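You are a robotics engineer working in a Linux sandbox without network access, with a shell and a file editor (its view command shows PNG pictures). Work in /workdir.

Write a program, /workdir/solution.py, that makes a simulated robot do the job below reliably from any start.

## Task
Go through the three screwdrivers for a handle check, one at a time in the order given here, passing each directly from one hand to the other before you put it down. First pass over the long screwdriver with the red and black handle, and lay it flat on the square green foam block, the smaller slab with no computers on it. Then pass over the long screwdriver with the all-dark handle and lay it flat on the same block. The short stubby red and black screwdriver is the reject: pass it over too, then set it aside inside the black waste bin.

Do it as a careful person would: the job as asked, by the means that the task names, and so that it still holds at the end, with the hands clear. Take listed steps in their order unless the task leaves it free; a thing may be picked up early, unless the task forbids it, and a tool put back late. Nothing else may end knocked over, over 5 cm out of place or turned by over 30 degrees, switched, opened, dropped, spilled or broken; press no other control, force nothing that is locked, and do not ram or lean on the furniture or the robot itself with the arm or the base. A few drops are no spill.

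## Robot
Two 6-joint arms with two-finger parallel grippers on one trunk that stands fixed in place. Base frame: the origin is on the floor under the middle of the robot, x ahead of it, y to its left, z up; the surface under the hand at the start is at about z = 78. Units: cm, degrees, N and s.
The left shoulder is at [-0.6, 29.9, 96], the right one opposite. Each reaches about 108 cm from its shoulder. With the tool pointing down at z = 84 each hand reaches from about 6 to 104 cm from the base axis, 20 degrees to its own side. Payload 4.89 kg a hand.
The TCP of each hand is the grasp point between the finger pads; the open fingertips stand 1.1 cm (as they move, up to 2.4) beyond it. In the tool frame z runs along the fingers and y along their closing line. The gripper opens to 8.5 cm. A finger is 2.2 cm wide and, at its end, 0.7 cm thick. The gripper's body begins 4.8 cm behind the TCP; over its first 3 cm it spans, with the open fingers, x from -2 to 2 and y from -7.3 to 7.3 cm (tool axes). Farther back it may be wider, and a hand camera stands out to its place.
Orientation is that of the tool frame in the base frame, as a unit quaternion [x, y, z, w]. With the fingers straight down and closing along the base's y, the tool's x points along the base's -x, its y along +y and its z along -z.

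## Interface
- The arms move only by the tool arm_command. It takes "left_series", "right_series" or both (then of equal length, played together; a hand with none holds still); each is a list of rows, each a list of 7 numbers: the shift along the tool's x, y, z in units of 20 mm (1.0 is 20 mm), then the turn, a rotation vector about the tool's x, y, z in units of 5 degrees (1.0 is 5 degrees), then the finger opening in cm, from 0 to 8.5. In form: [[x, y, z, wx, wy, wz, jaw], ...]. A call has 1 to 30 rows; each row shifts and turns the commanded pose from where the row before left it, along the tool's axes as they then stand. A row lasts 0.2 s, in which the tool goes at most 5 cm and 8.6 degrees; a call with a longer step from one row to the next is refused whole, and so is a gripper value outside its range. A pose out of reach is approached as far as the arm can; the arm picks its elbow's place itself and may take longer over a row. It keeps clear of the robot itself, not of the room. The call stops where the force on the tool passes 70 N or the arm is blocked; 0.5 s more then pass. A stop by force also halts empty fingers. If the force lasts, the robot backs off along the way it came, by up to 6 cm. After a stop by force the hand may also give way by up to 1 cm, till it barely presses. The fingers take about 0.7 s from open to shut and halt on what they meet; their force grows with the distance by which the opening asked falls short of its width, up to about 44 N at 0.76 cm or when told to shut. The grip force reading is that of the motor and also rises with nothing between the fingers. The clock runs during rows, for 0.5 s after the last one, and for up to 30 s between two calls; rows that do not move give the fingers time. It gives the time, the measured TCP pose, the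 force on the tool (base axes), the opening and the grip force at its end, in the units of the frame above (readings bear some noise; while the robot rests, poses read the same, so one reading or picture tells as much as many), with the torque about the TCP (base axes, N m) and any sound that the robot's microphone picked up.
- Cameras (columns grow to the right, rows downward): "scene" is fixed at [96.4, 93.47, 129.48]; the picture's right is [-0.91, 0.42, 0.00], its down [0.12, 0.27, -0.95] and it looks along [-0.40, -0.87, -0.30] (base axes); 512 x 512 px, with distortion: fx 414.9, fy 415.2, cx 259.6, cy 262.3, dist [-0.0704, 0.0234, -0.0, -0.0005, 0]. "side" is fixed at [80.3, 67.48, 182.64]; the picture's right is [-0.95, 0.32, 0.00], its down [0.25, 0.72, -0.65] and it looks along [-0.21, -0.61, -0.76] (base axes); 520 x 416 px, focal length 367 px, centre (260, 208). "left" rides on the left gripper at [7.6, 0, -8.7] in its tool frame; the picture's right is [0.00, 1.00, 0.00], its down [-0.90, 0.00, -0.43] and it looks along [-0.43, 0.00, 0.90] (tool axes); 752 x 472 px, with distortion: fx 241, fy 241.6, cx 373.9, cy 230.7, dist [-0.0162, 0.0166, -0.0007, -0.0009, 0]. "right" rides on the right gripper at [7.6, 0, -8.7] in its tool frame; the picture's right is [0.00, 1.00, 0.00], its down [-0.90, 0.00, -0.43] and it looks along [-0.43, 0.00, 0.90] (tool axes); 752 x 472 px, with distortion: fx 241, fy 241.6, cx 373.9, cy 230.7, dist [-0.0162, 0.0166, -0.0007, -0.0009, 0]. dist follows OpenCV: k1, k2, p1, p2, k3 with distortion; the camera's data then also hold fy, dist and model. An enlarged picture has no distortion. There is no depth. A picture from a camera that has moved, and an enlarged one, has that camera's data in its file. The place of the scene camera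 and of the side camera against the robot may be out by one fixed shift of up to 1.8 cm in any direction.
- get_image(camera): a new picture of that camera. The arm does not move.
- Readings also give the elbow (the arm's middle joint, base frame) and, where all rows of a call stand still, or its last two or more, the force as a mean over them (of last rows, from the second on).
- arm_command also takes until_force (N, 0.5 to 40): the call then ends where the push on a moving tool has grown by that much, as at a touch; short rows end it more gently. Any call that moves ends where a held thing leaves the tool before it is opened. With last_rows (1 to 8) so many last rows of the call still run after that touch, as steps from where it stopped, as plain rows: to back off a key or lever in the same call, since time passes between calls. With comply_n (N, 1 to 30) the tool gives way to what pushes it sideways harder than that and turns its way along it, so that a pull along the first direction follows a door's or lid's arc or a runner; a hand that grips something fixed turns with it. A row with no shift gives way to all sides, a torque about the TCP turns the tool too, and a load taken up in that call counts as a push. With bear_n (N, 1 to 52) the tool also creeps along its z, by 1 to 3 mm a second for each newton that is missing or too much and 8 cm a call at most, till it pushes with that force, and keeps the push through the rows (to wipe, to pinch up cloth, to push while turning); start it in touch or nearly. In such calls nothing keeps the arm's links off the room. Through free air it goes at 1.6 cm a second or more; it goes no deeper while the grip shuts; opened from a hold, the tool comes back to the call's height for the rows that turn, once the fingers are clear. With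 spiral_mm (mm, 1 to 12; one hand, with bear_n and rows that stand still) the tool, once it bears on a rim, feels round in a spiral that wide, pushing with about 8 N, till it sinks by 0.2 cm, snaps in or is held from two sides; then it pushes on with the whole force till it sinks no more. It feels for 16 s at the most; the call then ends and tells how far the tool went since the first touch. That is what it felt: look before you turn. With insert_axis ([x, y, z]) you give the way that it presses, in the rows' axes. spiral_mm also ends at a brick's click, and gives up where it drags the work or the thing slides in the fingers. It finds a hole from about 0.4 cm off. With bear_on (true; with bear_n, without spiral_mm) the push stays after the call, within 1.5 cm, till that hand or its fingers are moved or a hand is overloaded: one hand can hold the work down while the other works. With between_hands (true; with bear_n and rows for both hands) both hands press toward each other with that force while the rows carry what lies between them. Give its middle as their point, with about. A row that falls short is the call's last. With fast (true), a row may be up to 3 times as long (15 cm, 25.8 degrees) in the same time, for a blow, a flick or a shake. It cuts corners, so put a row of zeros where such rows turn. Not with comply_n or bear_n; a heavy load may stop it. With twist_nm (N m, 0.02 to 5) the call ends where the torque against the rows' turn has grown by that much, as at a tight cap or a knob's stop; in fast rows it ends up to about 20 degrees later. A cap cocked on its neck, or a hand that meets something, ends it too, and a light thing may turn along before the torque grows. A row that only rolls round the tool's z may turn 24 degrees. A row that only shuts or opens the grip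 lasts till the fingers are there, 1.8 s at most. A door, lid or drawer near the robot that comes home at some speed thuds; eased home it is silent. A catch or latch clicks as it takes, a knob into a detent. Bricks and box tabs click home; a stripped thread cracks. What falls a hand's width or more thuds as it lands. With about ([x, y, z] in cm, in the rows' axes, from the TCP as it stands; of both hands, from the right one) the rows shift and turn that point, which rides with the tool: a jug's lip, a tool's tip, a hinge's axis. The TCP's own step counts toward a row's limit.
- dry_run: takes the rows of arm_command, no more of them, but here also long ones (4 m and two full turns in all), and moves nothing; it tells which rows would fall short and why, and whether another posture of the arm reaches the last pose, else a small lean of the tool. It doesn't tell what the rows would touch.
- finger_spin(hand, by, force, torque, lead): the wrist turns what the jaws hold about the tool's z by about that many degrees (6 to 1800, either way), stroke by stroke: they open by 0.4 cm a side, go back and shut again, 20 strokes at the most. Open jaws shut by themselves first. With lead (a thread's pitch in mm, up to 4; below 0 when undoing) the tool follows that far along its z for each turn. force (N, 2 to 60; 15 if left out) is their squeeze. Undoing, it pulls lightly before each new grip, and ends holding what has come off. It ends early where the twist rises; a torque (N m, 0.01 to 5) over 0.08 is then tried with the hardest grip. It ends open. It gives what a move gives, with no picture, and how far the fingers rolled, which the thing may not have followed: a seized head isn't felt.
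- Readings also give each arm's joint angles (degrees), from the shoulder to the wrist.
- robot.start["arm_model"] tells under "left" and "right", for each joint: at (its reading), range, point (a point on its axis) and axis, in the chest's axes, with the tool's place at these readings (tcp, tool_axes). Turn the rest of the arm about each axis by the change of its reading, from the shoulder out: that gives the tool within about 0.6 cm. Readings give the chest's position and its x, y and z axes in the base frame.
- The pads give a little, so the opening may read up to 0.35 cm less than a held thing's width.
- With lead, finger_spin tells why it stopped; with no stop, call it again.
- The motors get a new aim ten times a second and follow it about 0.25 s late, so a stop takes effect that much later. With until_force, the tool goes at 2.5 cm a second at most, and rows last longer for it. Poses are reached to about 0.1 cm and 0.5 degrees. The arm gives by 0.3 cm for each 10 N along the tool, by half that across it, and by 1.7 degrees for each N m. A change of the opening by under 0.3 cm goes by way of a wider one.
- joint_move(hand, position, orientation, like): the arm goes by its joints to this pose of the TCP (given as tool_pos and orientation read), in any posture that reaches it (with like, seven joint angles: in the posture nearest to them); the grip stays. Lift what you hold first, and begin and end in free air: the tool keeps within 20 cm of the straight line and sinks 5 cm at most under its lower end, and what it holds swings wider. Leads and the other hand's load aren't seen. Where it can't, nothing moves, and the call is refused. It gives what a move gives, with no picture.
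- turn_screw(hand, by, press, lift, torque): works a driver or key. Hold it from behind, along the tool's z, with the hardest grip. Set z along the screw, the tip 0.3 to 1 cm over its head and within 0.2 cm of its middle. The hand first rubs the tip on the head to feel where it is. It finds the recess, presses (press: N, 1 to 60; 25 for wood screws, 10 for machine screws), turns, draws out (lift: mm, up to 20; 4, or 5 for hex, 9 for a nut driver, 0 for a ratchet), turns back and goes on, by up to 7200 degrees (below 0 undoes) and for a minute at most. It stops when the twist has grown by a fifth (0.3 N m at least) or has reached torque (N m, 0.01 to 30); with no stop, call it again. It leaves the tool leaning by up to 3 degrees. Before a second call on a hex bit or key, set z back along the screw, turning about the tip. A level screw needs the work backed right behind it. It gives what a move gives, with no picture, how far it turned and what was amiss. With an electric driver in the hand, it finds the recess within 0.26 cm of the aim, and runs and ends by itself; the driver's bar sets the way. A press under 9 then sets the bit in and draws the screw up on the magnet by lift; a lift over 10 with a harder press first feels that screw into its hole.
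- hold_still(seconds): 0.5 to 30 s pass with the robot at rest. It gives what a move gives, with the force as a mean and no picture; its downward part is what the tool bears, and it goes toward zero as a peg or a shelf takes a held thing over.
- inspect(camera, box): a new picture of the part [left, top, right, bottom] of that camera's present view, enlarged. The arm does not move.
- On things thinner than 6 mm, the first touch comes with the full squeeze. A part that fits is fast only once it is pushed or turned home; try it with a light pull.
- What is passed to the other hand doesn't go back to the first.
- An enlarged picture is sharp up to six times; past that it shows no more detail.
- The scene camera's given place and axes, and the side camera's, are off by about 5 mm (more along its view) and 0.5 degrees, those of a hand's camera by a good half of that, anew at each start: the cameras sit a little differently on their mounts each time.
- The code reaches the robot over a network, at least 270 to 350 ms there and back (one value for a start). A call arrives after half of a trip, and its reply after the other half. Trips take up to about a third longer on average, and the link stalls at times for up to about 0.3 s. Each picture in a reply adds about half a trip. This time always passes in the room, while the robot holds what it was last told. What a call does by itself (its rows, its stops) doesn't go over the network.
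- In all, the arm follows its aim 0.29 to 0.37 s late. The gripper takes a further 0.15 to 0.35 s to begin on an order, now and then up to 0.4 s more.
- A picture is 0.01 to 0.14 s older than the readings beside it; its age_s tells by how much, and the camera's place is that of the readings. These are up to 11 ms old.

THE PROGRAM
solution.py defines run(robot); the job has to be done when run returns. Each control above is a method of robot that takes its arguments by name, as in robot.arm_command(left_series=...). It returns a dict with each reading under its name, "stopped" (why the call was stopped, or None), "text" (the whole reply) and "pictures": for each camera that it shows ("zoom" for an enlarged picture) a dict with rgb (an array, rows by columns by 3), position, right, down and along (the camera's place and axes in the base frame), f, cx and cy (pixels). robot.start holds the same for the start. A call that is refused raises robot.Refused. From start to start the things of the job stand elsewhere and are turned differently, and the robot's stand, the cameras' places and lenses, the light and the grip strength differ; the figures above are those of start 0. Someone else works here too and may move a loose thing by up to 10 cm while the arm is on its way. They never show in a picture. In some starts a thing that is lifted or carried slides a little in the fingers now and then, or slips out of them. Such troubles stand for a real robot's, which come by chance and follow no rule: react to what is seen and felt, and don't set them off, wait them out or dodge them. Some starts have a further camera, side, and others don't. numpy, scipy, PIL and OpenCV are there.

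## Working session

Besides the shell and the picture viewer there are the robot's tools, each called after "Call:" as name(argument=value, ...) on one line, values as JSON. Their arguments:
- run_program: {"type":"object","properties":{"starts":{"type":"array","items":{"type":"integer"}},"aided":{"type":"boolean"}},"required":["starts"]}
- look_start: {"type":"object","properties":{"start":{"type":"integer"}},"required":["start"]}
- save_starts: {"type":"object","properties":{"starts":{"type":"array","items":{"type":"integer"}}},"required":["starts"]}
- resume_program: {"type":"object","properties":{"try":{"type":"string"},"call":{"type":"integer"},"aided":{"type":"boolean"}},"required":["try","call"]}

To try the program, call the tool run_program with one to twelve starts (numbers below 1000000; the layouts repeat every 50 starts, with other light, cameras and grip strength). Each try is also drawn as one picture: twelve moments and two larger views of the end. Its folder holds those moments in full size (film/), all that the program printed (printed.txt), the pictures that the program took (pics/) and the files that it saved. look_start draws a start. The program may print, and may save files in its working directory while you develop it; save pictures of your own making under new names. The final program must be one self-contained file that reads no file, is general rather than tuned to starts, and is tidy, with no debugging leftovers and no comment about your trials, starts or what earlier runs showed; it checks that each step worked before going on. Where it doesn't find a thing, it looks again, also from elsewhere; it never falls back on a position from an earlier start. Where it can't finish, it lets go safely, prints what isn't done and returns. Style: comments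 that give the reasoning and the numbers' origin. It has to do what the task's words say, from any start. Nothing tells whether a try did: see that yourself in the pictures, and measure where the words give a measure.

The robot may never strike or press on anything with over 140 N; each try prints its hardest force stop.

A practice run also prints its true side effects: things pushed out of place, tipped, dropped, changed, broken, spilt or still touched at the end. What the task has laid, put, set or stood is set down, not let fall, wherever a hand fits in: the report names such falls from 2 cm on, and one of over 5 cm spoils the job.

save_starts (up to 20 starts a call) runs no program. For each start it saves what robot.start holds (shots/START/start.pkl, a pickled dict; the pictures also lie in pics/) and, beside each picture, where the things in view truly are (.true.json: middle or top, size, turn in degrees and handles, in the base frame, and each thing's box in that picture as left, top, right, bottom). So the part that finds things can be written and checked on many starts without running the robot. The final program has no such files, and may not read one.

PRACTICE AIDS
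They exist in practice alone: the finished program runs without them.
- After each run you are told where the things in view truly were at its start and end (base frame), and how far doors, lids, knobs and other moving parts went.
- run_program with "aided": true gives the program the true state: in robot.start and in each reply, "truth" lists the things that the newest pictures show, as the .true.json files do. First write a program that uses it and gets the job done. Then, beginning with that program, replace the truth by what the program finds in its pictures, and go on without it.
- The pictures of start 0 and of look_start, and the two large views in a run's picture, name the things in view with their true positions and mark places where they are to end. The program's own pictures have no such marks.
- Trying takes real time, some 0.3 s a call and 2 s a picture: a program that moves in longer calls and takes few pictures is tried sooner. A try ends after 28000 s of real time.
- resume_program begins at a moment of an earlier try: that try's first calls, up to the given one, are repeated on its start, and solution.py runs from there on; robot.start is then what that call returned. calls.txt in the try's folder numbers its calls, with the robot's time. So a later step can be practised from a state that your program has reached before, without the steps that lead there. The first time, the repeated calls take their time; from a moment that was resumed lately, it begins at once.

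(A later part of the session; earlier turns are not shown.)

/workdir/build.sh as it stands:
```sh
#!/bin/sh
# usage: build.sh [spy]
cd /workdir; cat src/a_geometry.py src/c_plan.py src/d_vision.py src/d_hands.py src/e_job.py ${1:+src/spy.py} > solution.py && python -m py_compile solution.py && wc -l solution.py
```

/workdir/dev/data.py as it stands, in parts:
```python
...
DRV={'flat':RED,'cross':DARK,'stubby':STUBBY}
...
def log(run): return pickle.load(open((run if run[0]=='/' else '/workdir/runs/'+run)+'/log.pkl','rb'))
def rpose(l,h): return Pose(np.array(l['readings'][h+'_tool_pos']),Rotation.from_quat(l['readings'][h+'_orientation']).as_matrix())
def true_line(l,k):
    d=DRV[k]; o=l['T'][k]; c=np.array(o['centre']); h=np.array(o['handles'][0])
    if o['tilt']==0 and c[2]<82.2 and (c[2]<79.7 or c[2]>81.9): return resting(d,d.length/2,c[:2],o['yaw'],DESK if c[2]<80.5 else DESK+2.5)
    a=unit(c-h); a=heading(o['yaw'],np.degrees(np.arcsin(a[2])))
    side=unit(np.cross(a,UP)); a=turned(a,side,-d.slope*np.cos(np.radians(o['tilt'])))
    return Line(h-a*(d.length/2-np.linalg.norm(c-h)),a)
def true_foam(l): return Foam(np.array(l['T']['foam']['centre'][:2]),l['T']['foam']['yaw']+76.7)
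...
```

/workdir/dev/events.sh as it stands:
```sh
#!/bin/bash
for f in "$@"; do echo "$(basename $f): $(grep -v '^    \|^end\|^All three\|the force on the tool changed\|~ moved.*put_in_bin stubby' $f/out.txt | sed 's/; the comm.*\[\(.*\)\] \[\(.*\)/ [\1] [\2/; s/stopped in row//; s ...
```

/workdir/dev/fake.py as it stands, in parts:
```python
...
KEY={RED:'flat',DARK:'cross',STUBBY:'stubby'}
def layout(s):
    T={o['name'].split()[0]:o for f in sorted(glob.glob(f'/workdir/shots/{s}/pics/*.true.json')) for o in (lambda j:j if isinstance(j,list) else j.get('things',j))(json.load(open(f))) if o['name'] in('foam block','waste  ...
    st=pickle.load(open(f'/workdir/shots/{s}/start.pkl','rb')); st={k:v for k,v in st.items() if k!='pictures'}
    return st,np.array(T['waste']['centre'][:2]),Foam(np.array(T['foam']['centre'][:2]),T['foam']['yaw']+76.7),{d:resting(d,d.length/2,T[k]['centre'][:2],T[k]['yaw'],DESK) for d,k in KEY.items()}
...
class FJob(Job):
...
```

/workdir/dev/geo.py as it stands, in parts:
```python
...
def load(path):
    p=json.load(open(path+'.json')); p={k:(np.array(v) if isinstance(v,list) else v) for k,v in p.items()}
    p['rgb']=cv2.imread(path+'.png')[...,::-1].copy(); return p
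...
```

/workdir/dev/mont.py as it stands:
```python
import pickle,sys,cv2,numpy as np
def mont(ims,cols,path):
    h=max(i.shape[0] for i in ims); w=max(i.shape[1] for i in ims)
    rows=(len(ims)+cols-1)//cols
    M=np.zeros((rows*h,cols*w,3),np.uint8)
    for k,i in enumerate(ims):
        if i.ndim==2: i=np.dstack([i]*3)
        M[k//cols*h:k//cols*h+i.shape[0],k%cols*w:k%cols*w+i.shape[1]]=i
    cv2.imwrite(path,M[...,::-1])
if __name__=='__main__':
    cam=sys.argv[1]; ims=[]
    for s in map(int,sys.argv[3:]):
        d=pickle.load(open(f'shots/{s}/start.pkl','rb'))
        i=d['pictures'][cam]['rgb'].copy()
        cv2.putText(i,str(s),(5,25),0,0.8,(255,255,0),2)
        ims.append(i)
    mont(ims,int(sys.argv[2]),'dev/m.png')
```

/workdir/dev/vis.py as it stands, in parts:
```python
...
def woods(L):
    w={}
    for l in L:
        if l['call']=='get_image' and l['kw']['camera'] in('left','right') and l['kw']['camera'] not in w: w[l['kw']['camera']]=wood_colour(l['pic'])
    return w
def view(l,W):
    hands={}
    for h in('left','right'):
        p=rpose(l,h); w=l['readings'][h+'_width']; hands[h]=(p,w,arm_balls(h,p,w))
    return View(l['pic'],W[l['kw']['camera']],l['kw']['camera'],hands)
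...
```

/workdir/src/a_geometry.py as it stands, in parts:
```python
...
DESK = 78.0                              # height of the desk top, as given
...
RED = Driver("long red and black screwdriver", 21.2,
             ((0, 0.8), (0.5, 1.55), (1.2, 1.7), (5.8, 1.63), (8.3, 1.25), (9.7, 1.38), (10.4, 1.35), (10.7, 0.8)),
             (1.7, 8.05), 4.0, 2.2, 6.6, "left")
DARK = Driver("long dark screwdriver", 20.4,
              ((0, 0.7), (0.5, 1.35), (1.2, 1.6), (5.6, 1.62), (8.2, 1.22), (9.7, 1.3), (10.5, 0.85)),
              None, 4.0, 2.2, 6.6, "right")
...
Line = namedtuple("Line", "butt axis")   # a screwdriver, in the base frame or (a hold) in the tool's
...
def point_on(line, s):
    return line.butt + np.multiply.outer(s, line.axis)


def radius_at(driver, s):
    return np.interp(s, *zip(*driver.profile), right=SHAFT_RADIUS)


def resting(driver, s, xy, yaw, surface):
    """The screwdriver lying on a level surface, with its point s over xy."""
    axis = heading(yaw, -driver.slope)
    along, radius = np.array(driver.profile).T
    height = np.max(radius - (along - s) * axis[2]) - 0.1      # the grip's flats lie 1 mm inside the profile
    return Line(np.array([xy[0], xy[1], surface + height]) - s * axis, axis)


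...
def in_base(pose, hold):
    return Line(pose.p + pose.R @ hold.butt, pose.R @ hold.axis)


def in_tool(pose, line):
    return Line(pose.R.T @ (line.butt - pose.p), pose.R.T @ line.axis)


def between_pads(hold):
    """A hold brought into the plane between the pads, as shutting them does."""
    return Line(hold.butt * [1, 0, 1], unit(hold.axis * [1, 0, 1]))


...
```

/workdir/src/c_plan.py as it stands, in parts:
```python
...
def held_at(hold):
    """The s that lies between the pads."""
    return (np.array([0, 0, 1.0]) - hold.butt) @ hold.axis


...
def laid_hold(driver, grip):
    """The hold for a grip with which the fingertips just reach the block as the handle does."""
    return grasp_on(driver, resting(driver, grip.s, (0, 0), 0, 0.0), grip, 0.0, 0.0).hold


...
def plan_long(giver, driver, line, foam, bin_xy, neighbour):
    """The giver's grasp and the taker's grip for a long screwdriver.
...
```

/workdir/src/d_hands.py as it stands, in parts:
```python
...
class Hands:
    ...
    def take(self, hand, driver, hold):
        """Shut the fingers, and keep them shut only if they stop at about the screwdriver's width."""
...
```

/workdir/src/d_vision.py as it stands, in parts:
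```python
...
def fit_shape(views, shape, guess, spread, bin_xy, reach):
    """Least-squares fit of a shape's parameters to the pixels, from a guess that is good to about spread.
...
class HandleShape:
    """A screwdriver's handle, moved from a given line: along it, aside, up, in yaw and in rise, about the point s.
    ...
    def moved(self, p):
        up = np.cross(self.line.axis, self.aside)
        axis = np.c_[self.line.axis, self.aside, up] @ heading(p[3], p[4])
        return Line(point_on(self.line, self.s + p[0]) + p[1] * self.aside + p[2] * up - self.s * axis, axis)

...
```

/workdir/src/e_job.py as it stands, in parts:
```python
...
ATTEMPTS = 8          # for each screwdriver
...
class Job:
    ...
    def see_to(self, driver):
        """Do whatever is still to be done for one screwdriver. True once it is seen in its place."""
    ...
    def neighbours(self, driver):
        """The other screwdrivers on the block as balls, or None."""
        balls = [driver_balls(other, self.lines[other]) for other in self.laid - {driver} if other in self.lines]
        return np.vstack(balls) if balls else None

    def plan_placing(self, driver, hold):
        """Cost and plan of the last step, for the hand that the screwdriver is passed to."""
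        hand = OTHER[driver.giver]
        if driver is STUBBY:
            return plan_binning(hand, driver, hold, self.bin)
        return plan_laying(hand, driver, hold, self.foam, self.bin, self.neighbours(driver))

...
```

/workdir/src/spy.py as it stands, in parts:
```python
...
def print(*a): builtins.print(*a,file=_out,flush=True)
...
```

Call:
run_program(starts=[50,51,52,53], aided=true)

```text
start 50: the program ran to its end; ended at 442 s after 181 calls; force stops 0; side effects: screwdriver doesn't lie flat; picture: runs/013_start50/film.png
truly, at the start (base frame, cm): flat screwdriver middle [59.9, 38.3, 79.5], turned -48.0 degrees; foam block middle [70.5, -0.3, 79.2], turned 6.0 degrees; cross screwdriver middle [56.3, -39.5, 79.5], turned 174.0 degrees; stubby screwdriver middle [55.3, -18.1, 79.6], turned -52.0 degrees; waste bin middle [83.2, -35.5, 91.5], turned -166.0 degrees
truly, at the end (base frame, cm): flat screwdriver middle [73.6, 0.1, 82.0], turned 85.0 degrees; foam block middle [70.5, -0.2, 79.2], turned 6.0 degrees; cross screwdriver middle [67.5, 1.0, 81.5], turned 78.0 degrees; stubby screwdriver middle [55.3, -18.1, 79.6], turned -52.0 degrees; waste bin middle [83.2, -35.5, 91.5], turned -166.0 degrees; network cable middle [50.3, 14.6, 78.3]
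truly, parts that move: grey cable a-end plug latch turns from 0 (shut) to 4 (open) degrees: -0 at the start, -0 to -0 on the way, -0 at the end; power strip switch turns from -11 (shut) to 11 (open) degrees: -11 at the start, -11 to -11 on the way, -11 at the end; yellow cable a-end plug latch turns from 0 (shut) to 4 (open) degrees: -0 at the start, -0 to -0 on the way, -0 at the end; yellow cable b-end plug latch turns from 0 (shut) to 4 (open) degrees: -0 at the start, -0 to -0 on the way, -0 at the end; charge level button slides from 0 (shut) to 1 (open) mm: -0 at the start, -0 to -0 on the way, -0 at the end
[('flat screwdriver', [73.6, 0.1, 82.0], 22), ('cross screwdriver', [67.5, 1.0, 81.5], 137)]

start 51: the program ran to its end; ended at 354 s after 150 calls; force stops 0; side effects: bin was pushed out of place; picture: runs/013_start51/film.png
truly, at the start (base frame, cm): flat screwdriver middle [69.6, 32.5, 79.5], turned -86.0 degrees; foam block middle [87.3, -2.5, 79.2], turned -78.0 degrees; cross screwdriver middle [63.0, -32.0, 79.5], turned 90.0 degrees; stubby screwdriver middle [60.0, -7.7, 79.6], turned 18.0 degrees; waste bin middle [80.9, -35.9, 91.5], turned 171.0 degrees
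truly, at the end (base frame, cm): flat screwdriver middle [86.9, 1.3, 82.0], turned 178.0 degrees; foam block middle [87.2, -2.4, 79.2], turned -78.0 degrees; cross screwdriver middle [62.5, -31.7, 79.2], turned 90.0 degrees; stubby screwdriver middle [60.0, -7.7, 79.6], turned 18.0 degrees; waste bin middle [95.3, -34.4, 91.5], turned -179.0 degrees; network cable middle [55.3, 14.6, 78.3]
truly, parts that move: node 1 cooling fan turns from 0 (shut) to 360 (open) degrees: -0 at the start, -0 to -0 on the way, -0 at the end; power strip switch turns from -11 (shut) to 11 (open) degrees: -11 at the start, -11 to -11 on the way, -11 at the end; yellow cable b-end plug latch turns from 0 (shut) to 4 (open) degrees: -0 at the start, -0 to -0 on the way, -0 at the end; yellow cable a-end plug latch turns from 0 (shut) to 4 (open) degrees: -0 at the start, -0 to -0 on the way, -0 at the end; charge level button slides from 0 (shut) to 1 (open) mm: -0 at the start, -0 to -0 on the way, -0 at the end; node 1 power button slides from 0 (shut) to 1 (open) mm: -0 at the start, -0 to -0 on the way, -0 at the end
[('flat screwdriver', [86.9, 1.3, 82.0], 22), ('cross screwdriver', [62.5, -31.7, 79.2], 101)]

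start 52: the program ran to its end; ended at 431 s after 181 calls; force stops 0; side effects: none; picture: runs/013_start52/film.png
truly, at the start (base frame, cm): flat screwdriver middle [55.0, 38.2, 79.5], turned -171.0 degrees; foam block middle [73.2, 9.2, 79.2], turned 128.0 degrees; cross screwdriver middle [59.8, -43.1, 79.5], turned 50.0 degrees; stubby screwdriver middle [49.9, -16.6, 79.6], turned 161.0 degrees; waste bin middle [84.2, -28.1, 91.5], turned 78.0 degrees
truly, at the end (base frame, cm): flat screwdriver middle [70.1, 11.5, 81.7], turned -159.0 degrees; foam block middle [73.2, 9.2, 79.2], turned 128.0 degrees; cross screwdriver middle [75.8, 6.1, 82.0], turned 23.0 degrees; stubby screwdriver middle [49.9, -16.6, 79.6], turned 161.0 degrees; waste bin middle [84.2, -28.1, 91.5], turned 78.0 degrees; network cable middle [50.3, 14.6, 78.3]
truly, parts that move: node 1 cooling fan turns from 0 (shut) to 360 (open) degrees: -0 at the start, -0 to -0 on the way, -0 at the end; power strip switch turns from -11 (shut) to 11 (open) degrees: -11 at the start, -11 to -11 on the way, -11 at the end; yellow cable b-end plug latch turns from 0 (shut) to 4 (open) degrees: -0 at the start, -0 to -0 on the way, -0 at the end; yellow cable a-end plug latch turns from 0 (shut) to 4 (open) degrees: -0 at the start, -0 to -0 on the way, -0 at the end; charge level button slides from 0 (shut) to 1 (open) mm: -0 at the start, -0 to -0 on the way, -0 at the end
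[('flat screwdriver', [70.1, 11.5, 81.7], 101), ('cross screwdriver', [75.8, 6.1, 82.0], 22)]

start 53: the program ran to its end; ended at 425 s after 180 calls; force stops 0; side effects: none; picture: runs/013_start53/film.png
truly, at the start (base frame, cm): flat screwdriver middle [54.8, 22.6, 79.5], turned -80.0 degrees; foam block middle [75.4, 1.8, 79.2], turned -167.0 degrees; cross screwdriver middle [51.1, -39.6, 79.5], turned 71.0 degrees; stubby screwdriver middle [41.0, -15.1, 79.6], turned -112.0 degrees; waste bin middle [76.4, -34.1, 91.5], turned -162.0 degrees
truly, at the end (base frame, cm): flat screwdriver middle [72.4, 2.8, 81.5], turned 86.0 degrees; foam block middle [75.4, 1.8, 79.2], turned -167.0 degrees; cross screwdriver middle [78.5, 4.0, 82.0], turned 89.0 degrees; stubby screwdriver middle [41.0, -15.1, 79.6], turned -112.0 degrees; waste bin middle [76.4, -34.1, 91.5], turned -162.0 degrees; network cable middle [45.3, 14.6, 78.3]
truly, parts that move: yellow cable b-end plug latch turns from 0 (shut) to 4 (open) degrees: -0 at the start, -0 to -0 on the way, -0 at the end; yellow cable a-end plug latch turns from 0 (shut) to 4 (open) degrees: -0 at the start, -0 to -0 on the way, -0 at the end; charge level button slides from 0 (shut) to 1 (open) mm: -0 at the start, -0 to -0 on the way, -0 at the end
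[('flat screwdriver', [72.4, 2.8, 81.5], 137), ('cross screwdriver', [78.5, 4.0, 82.0], 0)]
```

```bash
cd /workdir; tail -n 20 runs/013_start*/out.txt; ./build.sh
```

```text
==> runs/013_start50/out.txt <==
flat screwdriver 45 [([59.9, 38.3, 79.5], -48.0, 0)]
flat screwdriver rolled [([60.3, 39.3, 88.9], -48.0, 22)]
flat screwdriver laid [([73.6, 0.1, 82.0], 85.0, 22)]
cross screwdriver 180 [([56.3, -39.5, 79.5], 174.0, 0)]
cross screwdriver 135 [([56.2, -40.3, 79.5], 172.0, 22)]
cross screwdriver 90 [([56.5, -40.2, 79.5], 168.0, 65)]
cross screwdriver 45 [([56.6, -40.3, 79.2], 165.0, 101)]
cross screwdriver rolled [([55.5, -40.9, 88.7], 160.0, 137)]
cross screwdriver laid [([67.5, 1.0, 81.5], 78.0, 137)]

==> runs/013_start51/out.txt <==
flat screwdriver 90 [([69.6, 32.5, 79.5], -86.0, 0)]
flat screwdriver 45 [([70.1, 32.5, 79.5], -87.0, 22)]
flat screwdriver rolled [([71.1, 33.2, 89.0], -84.0, 22)]
flat screwdriver laid [([86.9, 1.3, 82.0], 178.0, 22)]
cross screwdriver 157.5 [([63.0, -32.0, 79.5], 90.0, 0)]
cross screwdriver 112.5 [([62.6, -31.9, 79.5], 90.0, 22)]
cross screwdriver 67.5 [([62.8, -31.6, 79.5], 90.0, 65)]
cross screwdriver 22.5 [([62.5, -31.7, 79.2], 90.0, 101)]
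cross screwdriver no clear way for the right arm

==> runs/013_start52/out.txt <==
flat screwdriver 135 [([55.0, 38.2, 79.5], -171.0, 0)]
flat screwdriver 90 [([55.0, 37.8, 79.5], -170.0, 22)]
flat screwdriver 45 [([54.8, 37.9, 79.5], -171.0, 65)]
flat screwdriver rolled [([54.8, 38.7, 88.8], -170.0, 101)]
flat screwdriver laid [([70.1, 11.5, 81.7], -159.0, 101)]
cross screwdriver 67.5 [([59.8, -43.1, 79.5], 50.0, 0)]
cross screwdriver 22.5 [([59.6, -42.8, 79.5], 49.0, 22)]
cross screwdriver rolled [([58.7, -43.2, 88.8], 55.0, 21)]
cross screwdriver laid [([75.8, 6.1, 82.0], 23.0, 22)]

==> runs/013_start53/out.txt <==
flat screwdriver 180 [([54.8, 22.6, 79.5], -80.0, 0)]
flat screwdriver 135 [([55.1, 22.9, 79.5], -82.0, 22)]
flat screwdriver 90 [([54.9, 23.0, 79.5], -84.0, 65)]
flat screwdriver 45 [([55.2, 23.1, 79.2], -84.0, 101)]
flat screwdriver rolled [([55.0, 24.0, 88.5], -85.0, 136)]
flat screwdriver laid [([72.4, 2.8, 81.5], 86.0, 137)]
cross screwdriver 45 [([51.1, -39.6, 79.5], 71.0, 0)]
cross screwdriver rolled [([49.3, -39.2, 89.2], 76.0, 10)]
cross screwdriver laid [([78.5, 4.0, 82.0], 89.0, 0)]
1495 solution.py
```

```bash
cd /workdir; grep -h "moved\|left the tool" runs/0{07,08,09,10,12}_start*/out.txt | grep -v "put_in_bin stubby" | cut -c1-200 | sed 's/stopped in row//; s/the held thing left the tool; the comman/SLIP/'; cd dev; cat > t_lay.py <<'E'
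from fake import *
j=FJob(33); j.bin,j.foam=j.true_bin,j.true_foam
j.lines[RED]=resting(RED,10.6,np.array([71.6,1.6]),62,DESK+2.5); j.laid.add(RED)
for db in ([0,0],[0.7,-0.7],[-.5,.5]):
  for df in ([0,0],[.4,-.4],[-.5,0],[0,.5]):
    j.bin=j.true_bin+db; j.foam=j.true_foam._replace(xy=j.true_foam.xy+df)
    g,second=plan_long('right',DARK,j.T[DARK],j.foam,j.bin,j.neighbours(DARK))
    print(db,df,second,[round(j.plan_placing(DARK,laid_hold(DARK,second._replace(lean=second.lean+dl)))[0],1) for dl in(0,-10,-5,5,10)])
E
python t_lay.py | sed 's/np.float64//g'
```

```text
moved late {'flat': ([70.9, 4.4, 82.0], 175.0, 0), 'foam': ([71.4, 1.2, 79.2], 95.0, 0), 'cross': ([52.2, -38.8, 79.5], -155.0, 0), 'stubby': ([58.8, -18.3, 79.6], -58.0, 0), 'waste': ([84.8, -26.2, 9
    foam 35 lay flat/block_moved [-0.14 -0.76] -0.4
    foam 40 lay flat/block_moved [-0.1  -0.75] -1.9
    foam 84 lay cross/block_moved [ 0.17 -0.68] -0.7
    foam 89 lay cross/block_moved [ 0.2  -0.39] 2.0
    foam 34 lay flat/block_moved [-0.01  0.1 ] -0.8
    foam 39 lay flat/block_moved [-0.03  0.11] 3.0
    foam 81 lay cross/block_moved [-0.13 -0.32] -2.0
    foam 86 lay cross/block_moved [-0.15 -0.45] -2.8
    foam 34 lay flat/block_moved [0.08 0.1 ] -0.3
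    foam 39 lay flat/block_moved [-0.09  0.29] 0.6
    foam 82 lay cross/block_moved [0.23 0.04] -0.3
    foam 87 lay cross/block_moved [ 0.31 -0.02] -1.9
   ! 18 39.2 pick flat  8 (left hand): SLIP 0.0 8.51 [66.31, 39.59, 90.25] [45.83, -44.09, 120.02]
    foam 58 lay flat/block_moved [-0.42  0.1 ] 1.1
    foam 63 lay flat/block_moved [-0.2  -0.12] 2.6
    foam 110 lay cross/block_moved [-0.57 -0.66] 0.1
    foam 115 lay cross/block_moved [-0.46 -0.78] -0.7
    foam 36 lay flat/block_moved [-0.71 -0.37] -0.0
    foam 41 lay flat/block_moved [-0.84 -0.48] 0.6
   ! 67 145.0 pass_over cross  11 (right hand): the held thing left the tool; the comm 8.52 0.02 [45.97, 44.13, 119.98] [55.06, -27.24, 90.23]
   ~ moved 84 pick cross cross [59.0, -31.6, 79.5] 60.0 -> [63.6, -26.2, 79.5] 60.0 0
    foam 123 lay cross/block_moved [-0.35 -0.3 ] -0.9
    foam 128 lay cross/block_moved [-0.44 -0.3 ] -0.1
    foam 35 lay flat/block_moved [-1.17 -0.15] 0.0
    foam 40 lay flat/block_moved [-1.26  0.1 ] 1.2
   ~ moved 61 pick cross cross [59.8, -43.9, 79.5] -148.0 -> [65.3, -37.0, 79.5] -150.0 0
    foam 101 lay cross/block_moved [-0.89 -0.03] 1.4
    foam 106 lay cross/block_moved [-0.92 -0.08] 1.7
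    foam 35 lay flat/block_moved [-0.42  0.04] 0.7
    foam 40 lay flat/block_moved [-0.42  0.14] 2.8
   ! 83 190.4 lay cross  11 (left hand): the held thing left the tool; the comma 0.0 8.51 [71.74, 1.32, 90.2] [51.95, -22.09, 121.94]
   ! 104 235.2 pick cross  8 (left hand): SLIP 0.0 8.51 [65.82, 0.36, 89.85] [46.0, -44.09, 120.06]
    foam 129 lay cross/block_moved [-0.35 -0.06] -0.1
    foam 134 lay cross/block_moved [-0.33 -0.11] -0.2
    foam 34 lay flat/block_moved [-0.21 -0.28] -0.1
    foam 39 lay flat/block_moved [0.06 0.12] 3.2
    foam 36 lay flat/block_moved [-0.48 -0.18] -0.3
    foam 41 lay flat/block_moved [-0.51 -0.37] 0.0
    foam 85 lay cross/block_moved [-0.04 -0.18] -1.0
    foam 90 lay cross/block_moved [ 0.   -0.18] -0.9
    foam 34 lay flat/block_moved [-0.56 -0.21] 2.0
    foam 39 lay flat/block_moved [-0.33 -0.29] 7.2
    foam 83 lay cross/block_moved [-0.57 -0.4 ] -0.2
    foam 88 lay cross/block_moved [-0.61 -0.47] 0.1
    foam 34 lay flat/block_moved [-0.13  0.08] 1.7
    foam 39 lay flat/block_moved [-0.09 -0.08] 2.9
   ~ moved 60 pick cross cross [56.8, -32.1, 79.5] -116.0 -> [63.7, -26.4, 79.5] -113.0 0
    foam 102 lay cross/block_moved [-0.03  0.12] 1.1
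    foam 107 lay cross/block_moved [-0.18  0.21] -0.0
   ! 19 40.4 pass_over flat  10 (left hand): the held thing left the tool; the comma 0.03 8.53 [60.7, 11.19, 90.12] [46.1, -44.11, 119.92]
    foam 58 lay flat/block_moved [-0.48  0.42] -0.4
    foam 63 lay flat/block_moved [-0.78  0.87] -0.6
    foam 105 lay cross/block_moved [-0.1   0.65] 1.2
    foam 110 lay cross/block_moved [-0.14  0.59] 0.9
    foam 36 lay flat/block_moved [ 0.18 -0.  ] 0.2
    foam 41 lay flat/block_moved [ 0.22 -0.06] 0.4
   ~ moved 61 pick cross cross [58.4, -33.5, 79.5] -26.0 -> [65.9, -30.3, 79.5] -26.0 22
    foam 100 lay cross/block_moved [-0.04 -0.38] 0.1
    foam 105 lay cross/block_moved [-0.11 -0.42] 0.7
    foam 35 lay flat/block_moved [-0.52 -0.18] -0.0
    foam 40 lay flat/block_moved [-0.69 -0.14] 1.8
   ! 69 156.9 pass_over cross  10 (right hand): the held thing left the tool; the comm 8.5 0.0 [46.19, 43.93, 119.72] [46.88, -12.32, 115.96]
   ! 91 202.7 pick cross  8 (right hand): the held thing left the tool; the comma 8.5 0.02 [46.19, 44.13, 119.93] [45.97, -15.62, 88.69]
    foam 132 lay cross/block_moved [-0.58 -0.3 ] -0.0
    foam 137 lay cross/block_moved [-0.61 -0.26] -0.1
    foam 34 lay flat/block_moved [-0.01 -0.2 ] 1.3
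    foam 39 lay flat/block_moved [ 0.04 -0.08] 0.6
    foam 82 lay cross/block_moved [-0.16 -0.23] 1.1
    foam 87 lay cross/block_moved [-0.39 -0.22] 0.2
    foam 35 lay flat/block_moved [-0.63 -0.13] -0.2
    foam 40 lay flat/block_moved [-0.49  0.13] 2.2
    foam 83 lay cross/block_moved [0.05 0.12] 0.1
    foam 88 lay cross/block_moved [0.03 0.06] -0.1
    foam 34 lay flat/block_moved [0.02 0.01] 0.3
    foam 39 lay flat/block_moved [-0.03  0.22] -0.6
    foam 83 lay cross/block_moved [-0.26  0.02] -0.1
    foam 88 lay cross/block_moved [-0.26 -0.1 ] -0.5
    foam 36 lay flat/block_moved [0.36 0.02] -2.1
    foam 41 lay flat/block_moved [ 0.14 -0.23] -3.9
    foam 87 lay cross/block_moved [ 0.11 -0.31] 1.1
    foam 95 lay cross/block_moved [ 0.14 -0.37] 1.2
    foam 103 lay cross/block_moved [ 0.1  -0.33] 0.3
    foam 111 lay cross/block_moved [ 0.12 -0.32] 0.1
    foam 119 lay cross/block_moved [ 0.12 -0.32] -0.1
    foam 127 lay cross/block_moved [ 0.15 -0.31] 0.0
    foam 135 lay cross/block_moved [ 0.13 -0.36] 0.2
    foam 143 lay cross/block_moved [ 0.14 -0.34] 0.1
   ~ moved 149 finish waste [79.2, -26.5, 91.5] -102.0 -> [76.8, -66.7, 51.1] 106.0 100
   ~ moved 150 finish waste [76.8, -66.7, 51.1] 106.0 -> [76.7, -63.0, 11.4] -110.0 83
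   ! 100 264.2 pick stubby  8 (left hand): SLIP 0.01 8.52 [50.39, -25.19, 89.82] [46.15, -44.01, 120.12]
   ~ moved 93 pick stubby stubby [49.9, -16.6, 79.6] 161.0 -> [47.4, -23.4, 78.9] 154.0 166
   ! 17 37.5 pass_over flat  1 (left hand): SLIP 0.0 8.55 [62.66, 39.48, 90.28] [45.95, -43.99, 119.92]
[0, 0] [0, 0] Grip(s=6.6, lean=8.0, camera=1) [(0.0), (0.0), (0.0), (0.0), (0.0)]
[0, 0] [0.4, -0.4] Grip(s=6.6, lean=8.0, camera=1) [(0.0), (0.0), (0.0), (0.0), (0.0)]
[0, 0] [-0.5, 0] Grip(s=6.6, lean=8.0, camera=1) [(0.0), (0.0), (0.0), (0.0), (0.0)]
[0, 0] [0, 0.5] Grip(s=6.6, lean=8.0, camera=1) [(0.0), (0.0), (0.0), (0.0), (0.0)]
[0.7, -0.7] [0, 0] Grip(s=6.6, lean=24.0, camera=1) [(0.0), (0.0), (0.0), (0.0), (0.0)]
[0.7, -0.7] [0.4, -0.4] Grip(s=6.6, lean=24.0, camera=1) [(0.0), (0.0), (0.0), (0.0), (0.0)]
[0.7, -0.7] [-0.5, 0] Grip(s=6.6, lean=24.0, camera=1) [(0.0), (0.0), (0.0), (0.0), (0.0)]
[0.7, -0.7] [0, 0.5] Grip(s=6.6, lean=24.0, camera=1) [(0.0), (0.0), (0.0), (0.0), (0.0)]
[-0.5, 0.5] [0, 0] Grip(s=2.2, lean=-32.0, camera=-1) [(0.0), (0.0), (0.0), (0.0), (0.0)]
[-0.5, 0.5] [0.4, -0.4] Grip(s=2.2, lean=-32.0, camera=-1) [(0.0), (0.0), (0.0), (0.0), (0.0)]
[-0.5, 0.5] [-0.5, 0] Grip(s=2.2, lean=-32.0, camera=-1) [(0.0), (0.0), (0.0), (0.0), (0.0)]
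[-0.5, 0.5] [0, 0.5] Grip(s=2.2, lean=-32.0, camera=-1) [(0.0), (0.0), (0.0), (0.0), (0.0)]grep: runs/007_start*/out.txt: No such file or directory
```

```bash
cd /workdir/dev; cat ../runs/011_start33/pics/084_left.json; echo; cat > replay.py <<'E'
"""Replay an unlogged try offline: saved pictures, kinematic readings."""
from fake import *
from PIL import Image
run_dir=sys.argv[1]; n=int(run_dir.split('start')[-1])%50
pics=sorted(f for f in glob.glob(run_dir+'/pics/*.png') if '/000_' not in f)
class Rep(Fake):
    def pic(s,name):
        f=pics.pop(0); assert name in f.split('/')[-1],(name,f)
        d=json.load(open(f[:-3]+'json')); d={k:(np.array(v) if isinstance(v,list) else v) for k,v in d.items()}; d['rgb']=np.array(Image.open(f).convert('RGB')); print('  pic',f.split('/')[-1])
        return {'pictures':{name:d}}
    def get_image(s,camera): return s.pic(camera)
    def inspect(s,camera,box): return s.pic('zoom')
st,b,f,T=layout(n); R=Rep(st); j=Job(R); R.job=j; j.true_bin,j.true_foam=b,f
H=j.hands; take=H.take
def t(h,d,hold): R.thick=2*np.max(radius_at(d,held_at(hold)+np.array([-.8,.8]))); print('take',h,held_at(hold),hold.axis); take(h,d,hold)
H.take=t
fh=fit_held
def fit_held(v,d,P,hold):
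    r=fh(v,d,P,hold); print('held m%.2f'%r.match,'plan',held_at(hold),hold,'fit',held_at(r.found),r.found); return r
pl=Job.plan_placing
def pp(s,d,h): r=pl(s,d,h); print('placing',r[0],h,s.lines,s.foam,s.bin) if r[1] is None else None; return r
Job.plan_placing=pp; ATTEMPTS=2
for d in KEY:
    if not j.see_to(d): break
E
python replay.py ../runs/011_start33 2>&1 | sed 's/np.float64//g; s/Driver(name=.long \([a-z]*\)[^g]*grip=[^g]*giver=.[a-z]*.)/\1/g' | cut -c1-700 | tail -22
```

```text
{"position": [59.99, 23.04, 99.55], "right": [1.0, -0.0013, -0.0048], "down": [0.0036, -0.4742, 0.8805], "along": [-0.0034, -0.8805, -0.4742], "f": 241.0, "cx": 373.9, "cy": 230.7, "fy": 241.6, "dist": [-0.0162, 0.0166, -0.0007, -0.0009, 0], "model": "radial", "age_s": 0.035}
placing inf Line(butt=array([ 0.7,  0. , -1.4]), axis=array([-0.4,  0. ,  0.9])) {Driver(name='long red and black screwdriver', length=21.2, profile=((0, 0.8), (0.5, 1.55), (1.2, 1.7), (5.8, 1.63), (8.3, 1.25), (9.7, 1.38), (10.4, 1.35), (10.7, 0.8)), grip=(1.7, 8.05), slope=4.0, rear=2.2, front=6.6, giver='left'): Line(butt=array([66. , -8.1, 82.5]), axis=array([ 0.5,  0.9, -0.1])), Driver(name='long dark screwdriver', length=20.4, profile=((0, 0.7), (0.5, 1.35), (1.2, 1.6), (5.6, 1.62), (8.2, 1.22), (9.7, 1.3), (10.5, 0.85)), grip=None, slope=4.0, rear=2.2, front=6.6, giver='right'): Line(butt=array([ 60. , -26.4,  79.9]), axis=array([-0. , -1. , -0.1]))} Foam(xy=array([74.2, -0.9]), yaw=(
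long dark screwdriver: no place on the block is within reach
  pic 104_left.png
  pic 106_right.png
placing inf Line(butt=array([ 0.7,  0. , -1.4]), axis=array([-0.4,  0. ,  0.9])) {Driver(name='long red and black screwdriver', length=21.2, profile=((0, 0.8), (0.5, 1.55), (1.2, 1.7), (5.8, 1.63), (8.3, 1.25), (9.7, 1.38), (10.4, 1.35), (10.7, 0.8)), grip=(1.7, 8.05), slope=4.0, rear=2.2, front=6.6, giver='left'): Line(butt=array([66. , -8.1, 82.5]), axis=array([ 0.5,  0.9, -0.1])), Driver(name='long dark screwdriver', length=20.4, profile=((0, 0.7), (0.5, 1.35), (1.2, 1.6), (5.6, 1.62), (8.2, 1.22), (9.7, 1.3), (10.5, 0.85)), grip=None, slope=4.0, rear=2.2, front=6.6, giver='right'): Line(butt=array([ 60. , -26.4,  79.9]), axis=array([-0. , -1. , -0.1]))} Foam(xy=array([74.2, -0.9]), yaw=(
long dark screwdriver: no place on the block is within reach
  pic 107_left.png
  pic 108_right.png
placing inf Line(butt=array([ 0.7,  0. , -1.4]), axis=array([-0.4,  0. ,  0.9])) {Driver(name='long red and black screwdriver', length=21.2, profile=((0, 0.8), (0.5, 1.55), (1.2, 1.7), (5.8, 1.63), (8.3, 1.25), (9.7, 1.38), (10.4, 1.35), (10.7, 0.8)), grip=(1.7, 8.05), slope=4.0, rear=2.2, front=6.6, giver='left'): Line(butt=array([66. , -8.1, 82.5]), axis=array([ 0.5,  0.9, -0.1])), Driver(name='long dark screwdriver', length=20.4, profile=((0, 0.7), (0.5, 1.35), (1.2, 1.6), (5.6, 1.62), (8.2, 1.22), (9.7, 1.3), (10.5, 0.85)), grip=None, slope=4.0, rear=2.2, front=6.6, giver='right'): Line(butt=array([ 60. , -26.4,  79.9]), axis=array([-0. , -1. , -0.1]))} Foam(xy=array([74.2, -0.9]), yaw=(
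long dark screwdriver: no place on the block is within reach
  pic 109_left.png
  pic 110_right.png
placing inf Line(butt=array([ 0.7,  0. , -1.4]), axis=array([-0.4,  0. ,  0.9])) {Driver(name='long red and black screwdriver', length=21.2, profile=((0, 0.8), (0.5, 1.55), (1.2, 1.7), (5.8, 1.63), (8.3, 1.25), (9.7, 1.38), (10.4, 1.35), (10.7, 0.8)), grip=(1.7, 8.05), slope=4.0, rear=2.2, front=6.6, giver='left'): Line(butt=array([66. , -8.1, 82.5]), axis=array([ 0.5,  0.9, -0.1])), Driver(name='long dark screwdriver', length=20.4, profile=((0, 0.7), (0.5, 1.35), (1.2, 1.6), (5.6, 1.62), (8.2, 1.22), (9.7, 1.3), (10.5, 0.85)), grip=None, slope=4.0, rear=2.2, front=6.6, giver='right'): Line(butt=array([ 60. , -26.4,  79.9]), axis=array([-0. , -1. , -0.1]))} Foam(xy=array([74.2, -0.9]), yaw=(
long dark screwdriver: no place on the block is within reach
  pic 111_left.png
  pic 113_right.png
placing inf Line(butt=array([ 0.7,  0. , -1.4]), axis=array([-0.4,  0. ,  0.9])) {Driver(name='long red and black screwdriver', length=21.2, profile=((0, 0.8), (0.5, 1.55), (1.2, 1.7), (5.8, 1.63), (8.3, 1.25), (9.7, 1.38), (10.4, 1.35), (10.7, 0.8)), grip=(1.7, 8.05), slope=4.0, rear=2.2, front=6.6, giver='left'): Line(butt=array([66. , -8.1, 82.5]), axis=array([ 0.5,  0.9, -0.1])), Driver(name='long dark screwdriver', length=20.4, profile=((0, 0.7), (0.5, 1.35), (1.2, 1.6), (5.6, 1.62), (8.2, 1.22), (9.7, 1.3), (10.5, 0.85)), grip=None, slope=4.0, rear=2.2, front=6.6, giver='right'): Line(butt=array([ 60. , -26.4,  79.9]), axis=array([-0. , -1. , -0.1]))} Foam(xy=array([74.2, -0.9]), yaw=(
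long dark screwdriver: no place on the block is within reach
  pic 114_left.png
  pic 115_right.png
placing inf Line(butt=array([ 0.7,  0. , -1.4]), axis=array([-0.4,  0. ,  0.9])) {Driver(name='long red and black screwdriver', length=21.2, profile=((0, 0.8), (0.5, 1.55), (1.2, 1.7), (5.8, 1.63), (8.3, 1.25), (9.7, 1.38), (10.4, 1.35), (10.7, 0.8)), grip=(1.7, 8.05), slope=4.0, rear=2.2, front=6.6, giver='left'): Line(butt=array([66. , -8.1, 82.5]), axis=array([ 0.5,  0.9, -0.1])), Driver(name='long dark screwdriver', length=20.4, profile=((0, 0.7), (0.5, 1.35), (1.2, 1.6), (5.6, 1.62), (8.2, 1.22), (9.7, 1.3), (10.5, 0.85)), grip=None, slope=4.0, rear=2.2, front=6.6, giver='right'): Line(butt=array([ 60. , -26.4,  79.9]), axis=array([-0. , -1. , -0.1]))} Foam(xy=array([74.2, -0.9]), yaw=(
long dark screwdriver: no place on the block is within reach
```

```bash
cd /workdir/dev; python replay.py ../runs/011_start33 2>&1 | sed 's/np.float64//g' | grep "^held\|^take" | cut -c1-260
```

```text
take left 2.13936112924989 [-0.8  0.   0.5]
take right 6.685893221185082 [ 0.9  0.  -0.4]
take right 7.077405343414294 [-0.8  0.  -0.6]
take left 2.2423462697193624 [-0.8  0.   0.5]
```

```bash
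cd /workdir/dev; sed -i 's/^fh=fit_held/fh=fit_held; G=Job.see_to.__globals__/; s/^pl=Job.plan_placing/G["fit_held"]=fit_held; pl=Job.plan_placing/; s/; ATTEMPTS=2/; G["ATTEMPTS"]=2/' replay.py; python replay.py ../runs/011_start33 2>&1 | sed 's/np.float64//g' | grep "^held\|^take" | cut -c1-260
```

```text
take left 2.13936112924989 [-0.8  0.   0.5]
held m0.75 plan 2.13936112924989 Line(butt=array([ 1.9,  0. , -0.1]), axis=array([-0.8,  0. ,  0.5])) fit 1.7029338019150213 Line(butt=array([1.6, 0. , 0.4]), axis=array([-0.9, -0. ,  0.5]))
take right 6.685893221185082 [ 0.9  0.  -0.4]
held m0.78 plan 6.685893221185082 Line(butt=array([-6. ,  0. ,  3.9]), axis=array([ 0.9,  0. , -0.4])) fit 6.298490328837262 Line(butt=array([-5.6, -0. ,  4. ]), axis=array([ 0.9,  0. , -0.4]))
take right 7.077405343414294 [-0.8  0.  -0.6]
held m0.78 plan 7.077405343414294 Line(butt=array([5.1, 0. , 6. ]), axis=array([-0.8,  0. , -0.6])) fit 7.063826220386231 Line(butt=array([ 5.7, -0. ,  5.3]), axis=array([-0.9,  0. , -0.5]))
take left 2.2423462697193624 [-0.8  0.   0.5]
held m0.82 plan 2.2423462697193624 Line(butt=array([ 1.9,  0. , -0.2]), axis=array([-0.8,  0. ,  0.5])) fit 2.4906471216988613 Line(butt=array([ 0.7,  0. , -1.4]), axis=array([-0.4,  0. ,  0.9]))
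```

```bash
cd /workdir; grep -h "^    held" runs/0{09,10,12}_start*/out.txt | python -c "
import sys,re,numpy as np
R=[]
for l in sys.stdin:
    m=re.search(r'held \d+ (\S+ ?\S*) m(\S+) fit \[(.*?)\] plan \[(.*?)\]',l)
    if m: R.append((m[1],float(m[2]),np.array(m[3].split(),float),np.array(m[4].split(),float)))
print(len(R))
for r in R:
    if abs(r[3][0])>.8 or abs(r[3][2])>.7 or abs(r[3][4])>6 or abs(r[2][0])>1 or abs(r[2][2])>.8 or abs(r[2][4])>9: print(r)
"; cat dev/t_held.py dev/data.py | head -70
```

```text
144
('pass_over stubby/check_hold', 0.78, array([-0.2,  0.2,  0. ,  0.7, -7. ]), array([-0.4,  0.2, -0.1,  0.8, -6.8]))
('pass_over flat/check_hold', 0.81, array([-0.3,  0.1, -0.1, -0.2, -0.1]), array([-1. ,  0.1,  0.2, -0.1,  1.3]))
('pass_over cross/check_hold', 0.81, array([0.2, 0. , 0.2, 3. , 0.6]), array([ 0.9,  0.1,  0.1,  3. , -0.1]))
('pass_over flat/check_hold', 0.81, array([-0.6,  0. ,  0. ,  0.5, -0.2]), array([-0.9, -0. ,  0.1,  0.5,  0.1]))
('pass_over cross/check_hold', 0.85, array([-0.3,  0. ,  0.3,  1.1,  0.8]), array([-1.3,  0. ,  0.1,  1.1, -0.4]))
('pass_over flat/check_hold', 0.76, array([-0.6, -0. ,  0.1,  0.9, -1.3]), array([-1. , -0. ,  0.5,  0.9,  0.9]))
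('pass_over flat/check_hold', 0.72, array([-0.7,  0. ,  0. ,  0.2, -1.3]), array([-0.9,  0. ,  0.8,  0.2,  1.9]))
('pass_over cross/check_hold', 0.74, array([-0.5, -0.1,  0.6,  3. , -3.7]), array([-0.9, -0.1,  0.2,  2.9, -0.3]))
('pass_over stubby/check_hold', 0.77, array([  0.1,   0.5,   0.6, -15.3, -14.6]), array([-0. ,  0.3,  0.2, -7.6, -4.1]))
('pass_over cross/check_hold', 0.81, array([-0. ,  0. ,  0.3,  0.2, -0.8]), array([-0.9,  0. ,  0.4,  0.2,  0.4]))
from vis import *
import time
rng=np.random.default_rng(0); E={}; ims=[]
def herr(a,b,s):
    d=point_on(a,s)-point_on(b,s); up=np.cross(b.axis,[0,1,0]); return [d@b.axis,d[1],d@up,np.degrees(np.arcsin(a.axis@up))]
for run in RUNS[int(sys.argv[1])::2]:
    L=log(run); W=woods(L)
    for k,d in DRV.items():
        g=d.giver; r=OTHER[g]
        for tag,h,cams in(('lifted',g,[g]),('offer',g,[g,r]),('taken',r,[g,r]),('overbin' if k=='stubby' else 'overfoam',r,[r])):
            ls=[pick(L,tag+' '+k,c,i=-1) for c in cams]; V=[view(l,W) for l in ls]; P=rpose(ls[0],h); th=in_tool(P,true_line(ls[-1],k)); s=held_at(th)
            sh=HandleShape(d,th,s,np.array([0,1.,0])); guess=sh.moved(np.array([.4,0,.3,0,5])*rng.normal(size=5))
            t=time.time(); f=fit_held(V,d,P,guess,(0,))
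            e=herr(f.found,th,s); cam='tip' if th.axis[0]>0 else 'butt'; pos='rear' if s<4.4 else 'front'
            E.setdefault((k,tag,cam,pos),[]).append([*e,f.match,f.seen])
pickle.dump(E,open('/tmp/e%s.pkl'%sys.argv[1],'wb'))
import sys,pickle,glob,numpy as np
sys.path.insert(0,'/workdir/dev')
exec(open('/workdir/src/a_geometry.py').read())
from geo import project as gproject
from mont import mont
np.set_printoptions(precision=2,suppress=True,linewidth=170)
DRV={'flat':RED,'cross':DARK,'stubby':STUBBY}
RUNS=sorted(glob.glob('/workdir/runs/00[78]_*'))
def log(run): return pickle.load(open((run if run[0]=='/' else '/workdir/runs/'+run)+'/log.pkl','rb'))
def rpose(l,h): return Pose(np.array(l['readings'][h+'_tool_pos']),Rotation.from_quat(l['readings'][h+'_orientation']).as_matrix())
def true_line(l,k):
    d=DRV[k]; o=l['T'][k]; c=np.array(o['centre']); h=np.array(o['handles'][0])
    if o['tilt']==0 and c[2]<82.2 and (c[2]<79.7 or c[2]>81.9): return resting(d,d.length/2,c[:2],o['yaw'],DESK if c[2]<80.5 else DESK+2.5)
    a=unit(c-h); a=heading(o['yaw'],np.degrees(np.arcsin(a[2])))
    side=unit(np.cross(a,UP)); a=turned(a,side,-d.slope*np.cos(np.radians(o['tilt'])))
    return Line(h-a*(d.length/2-np.linalg.norm(c-h)),a)
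def true_foam(l): return Foam(np.array(l['T']['foam']['centre'][:2]),l['T']['foam']['yaw']+76.7)
def true_bin(l): return np.array(l['T']['waste']['centre'][:2])
```

```bash
cd /workdir; cat dev/vis.py | head -30; cat > dev/t_hold2.py <<'E'
from vis import *
rng=np.random.default_rng(0); E=[]
def herr(a,b,s):
    d=point_on(a,s)-point_on(b,s); up=np.cross(b.axis,[0,1,0]); return np.array([d@b.axis,d@up,np.degrees(np.arcsin(a.axis@up))])
def near(V,d,P,hold,sp):
    shape=HandleShape(d,in_base(P,hold),held_at(hold),P.R[:,1]); f=fit_shape(V,shape,np.zeros(5),sp,None,1.2); return f._replace(found=between_pads(in_tool(P,shape.moved(f.found))))
runs=sorted(glob.glob('/workdir/runs/01[02]_*'))[int(sys.argv[1])::2]
for run in runs:
    L=log(run); W=woods(L); ls=[l for l in L if l['tag'].endswith('check_hold')]
    for a,b in zip(ls[::2],ls[1::2]):
        V=[view(l,W) for l in (a,b)]; h,k,hold=a['load'][0]; hold=Line(*hold); d=DRV[k]; P=rpose(a,h); th=between_pads(in_tool(P,true_line(b,k))); s=held_at(th)
        row=[run[-8:],k,h]
        for off in ((0,0,0,0,0),(2*rng.choice([-1,1]),0,0,0,0),(0,0,0,0,20*rng.choice([-1,1]))):
            g=HandleShape(d,hold,held_at(hold),np.array([0,1.,0])).moved(np.array(off,float))
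            for sp in ((1.0,0.3,0.5,2,5),(1.5,0.3,1,2,15)):
                f=near(V,d,P,g,sp); row.append(np.r_[herr(f.found,th,s),f.match])
        E.append(row)
pickle.dump(E,open('/tmp/e%s.pkl'%sys.argv[1],'wb'))
E
cd dev; (python t_hold2.py 0 &) ; python t_hold2.py 1; sleep 15; python - <<'E'
import pickle,numpy as np
np.set_printoptions(precision=2,suppress=True,linewidth=170)
E=pickle.load(open('/tmp/e0.pkl','rb'))+pickle.load(open('/tmp/e1.pkl','rb')); print(len(E))
for ks in(('flat','cross'),('stubby',)):
  for i,n in enumerate(['plan tight','plan loose','2cm tight','2cm loose','20deg tight','20deg loose']):
    A=np.array([e[3+i] for e in E if e[1] in ks]); print(ks,n,'p50',np.median(np.abs(A),0),'p95',np.percentile(np.abs(A[:,:3]),95,0),'max',np.abs(A[:,:3]).max(0),'min match %.2f'%A[:,3].min())
E
```

```text
from data import *
exec(open('/workdir/src/c_plan.py').read()); exec(open('/workdir/src/d_vision.py').read())
def woods(L):
    w={}
    for l in L:
        if l['call']=='get_image' and l['kw']['camera'] in('left','right') and l['kw']['camera'] not in w: w[l['kw']['camera']]=wood_colour(l['pic'])
    return w
def view(l,W):
    hands={}
    for h in('left','right'):
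        p=rpose(l,h); w=l['readings'][h+'_width']; hands[h]=(p,w,arm_balls(h,p,w))
    return View(l['pic'],W[l['kw']['camera']],l['kw']['camera'],hands)
def allrays(v):
    p=v.picture; g=np.dstack(np.meshgrid(np.arange(0,p['rgb'].shape[1],2.),np.arange(0,p['rgb'].shape[0],2.))).astype(np.float32)
    lens=np.array([[p["f"],0,p["cx"]],[0,p.get("fy",p["f"]),p["cy"]],[0,0,1]],float)
    flat=cv2.undistortPoints(g.reshape(-1,1,2),lens,np.array(p.get("dist",np.zeros(5)),float))[:,0]
    r=np.c_[flat,np.ones(len(flat))]@camera_axes(p).T; return r/np.linalg.norm(r,axis=1)[:,None],g.shape[:2]
def classpic(v,b=None):
    r,sh=allrays(v); hid=np.isfinite(v.blocked(r,b)).reshape(sh)
    c=v.colours[::2,::2]; im=np.dstack([c[...,0]+c[...,1]*0.9,c[...,2]+c[...,1]*0.9,c[...,1]*0.9])*255
    im[hid]=im[hid]*0.5+np.array([0,0,120]); return im.clip(0,255).astype(np.uint8)
def label(im,t): im=np.ascontiguousarray(im); cv2.putText(im,t,(3,12),0,0.42,(255,255,0),1); return im
def pick(L,tag,cam=None,i=0): return [l for l in L if l['tag']==tag and (cam is None or l['kw']['camera']==cam)][i]
def lineerr(a,b,s):
    d=point_on(a,s)-point_on(b,s); return np.array([d@b.axis,d@unit(np.cross(UP,b.axis)),d[2],(yaw_of(a.axis)-yaw_of(b.axis)+180)%360-180,np.degrees(np.arcsin(a.axis[2])-np.arcsin(b.axis[2]))])
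def overlay(v,d,line,size=330,margin=2.0,txt=''):
    sh=HandleShape(d,line,3,unit(np.cross(UP,line.axis))); B=sh.balls(np.zeros(5))
    c=(B[:,None,:3]+(B[:,None,3:]+margin)*np.vstack([np.eye(3),-np.eye(3)])).reshape(-1,3); px=project(v.picture,c)[0]
    m=(px.min(0)+px.max(0))/2; r=min(240,(px.max(0)-px.min(0)).max()/2)
    g=np.dstack(np.meshgrid(np.linspace(m[0]-r,m[0]+r,size),np.linspace(m[1]-r,m[1]+r,size))).astype(np.float32); p=v.pictureTraceback (most recent call last):
  File "<stdin>", line 3, in <module>
TypeError: unsupported operand type(s) for +: 'dict' and 'list'
```

```bash
cd /workdir/dev; while pgrep -f t_hold2 >/dev/null; do sleep 3; done; cat > t_h3.py <<'E'
import pickle,numpy as np
np.set_printoptions(precision=2,suppress=True,linewidth=170)
E=pickle.load(open('/tmp/e0.pkl','rb'))+pickle.load(open('/tmp/e1.pkl','rb')); print(len(E))
for ks in(('flat','cross'),('stubby',)):
  for i,n in enumerate(['plan tight','plan loose','2cm tight','2cm loose','20deg tight','20deg loose']):
    A=np.array([e[3+i] for e in E if e[1] in ks]); print(ks,n,'p50',np.median(np.abs(A),0),'p95',np.percentile(np.abs(A[:,:3]),95,0),'max',np.abs(A[:,:3]).max(0),'min match %.2f'%A[:,3].min())
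E
python t_h3.py
```

```text
108
('flat', 'cross') plan tight p50 [0.26 0.18 1.05 0.79] p95 [0.6  0.44 2.72] max [0.7  0.49 3.3 ] min match 0.70
('flat', 'cross') plan loose p50 [0.26 0.18 1.48 0.79] p95 [0.62 0.52 3.83] max [0.73 0.57 4.43] min match 0.70
('flat', 'cross') 2cm tight p50 [0.31 0.18 1.   0.79] p95 [0.69 0.45 2.84] max [0.85 0.48 3.63] min match 0.70
('flat', 'cross') 2cm loose p50 [0.28 0.16 1.4  0.79] p95 [0.68 0.54 3.88] max [0.81 0.63 4.67] min match 0.70
('flat', 'cross') 20deg tight p50 [0.32 0.19 4.85 0.77] p95 [ 0.85  0.76 11.8 ] max [ 1.16  0.82 17.33] min match 0.67
('flat', 'cross') 20deg loose p50 [0.25 0.17 1.38 0.79] p95 [0.65 0.55 3.96] max [0.73 0.57 4.82] min match 0.70
('stubby',) plan tight p50 [0.09 0.38 5.62 0.79] p95 [0.3  0.73 9.15] max [0.41 1.28 9.62] min match 0.71
('stubby',) plan loose p50 [0.09 0.39 6.15 0.79] p95 [ 0.31  0.75 10.93] max [ 0.44  1.29 11.49] min match 0.72
('stubby',) 2cm tight p50 [0.08 0.38 5.69 0.79] p95 [0.3  0.72 9.13] max [0.4  1.29 9.6 ] min match 0.71
('stubby',) 2cm loose p50 [0.09 0.4  6.32 0.79] p95 [ 0.32  0.77 10.39] max [ 0.43  1.3  11.31] min match 0.72
('stubby',) 20deg tight p50 [0.1  0.51 8.89 0.77] p95 [ 0.33  0.97 17.22] max [ 0.4   1.12 19.75] min match 0.68
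('stubby',) 20deg loose p50 [0.09 0.43 6.75 0.79] p95 [ 0.32  0.78 12.05] max [ 0.44  1.25 14.08] min match 0.72
```

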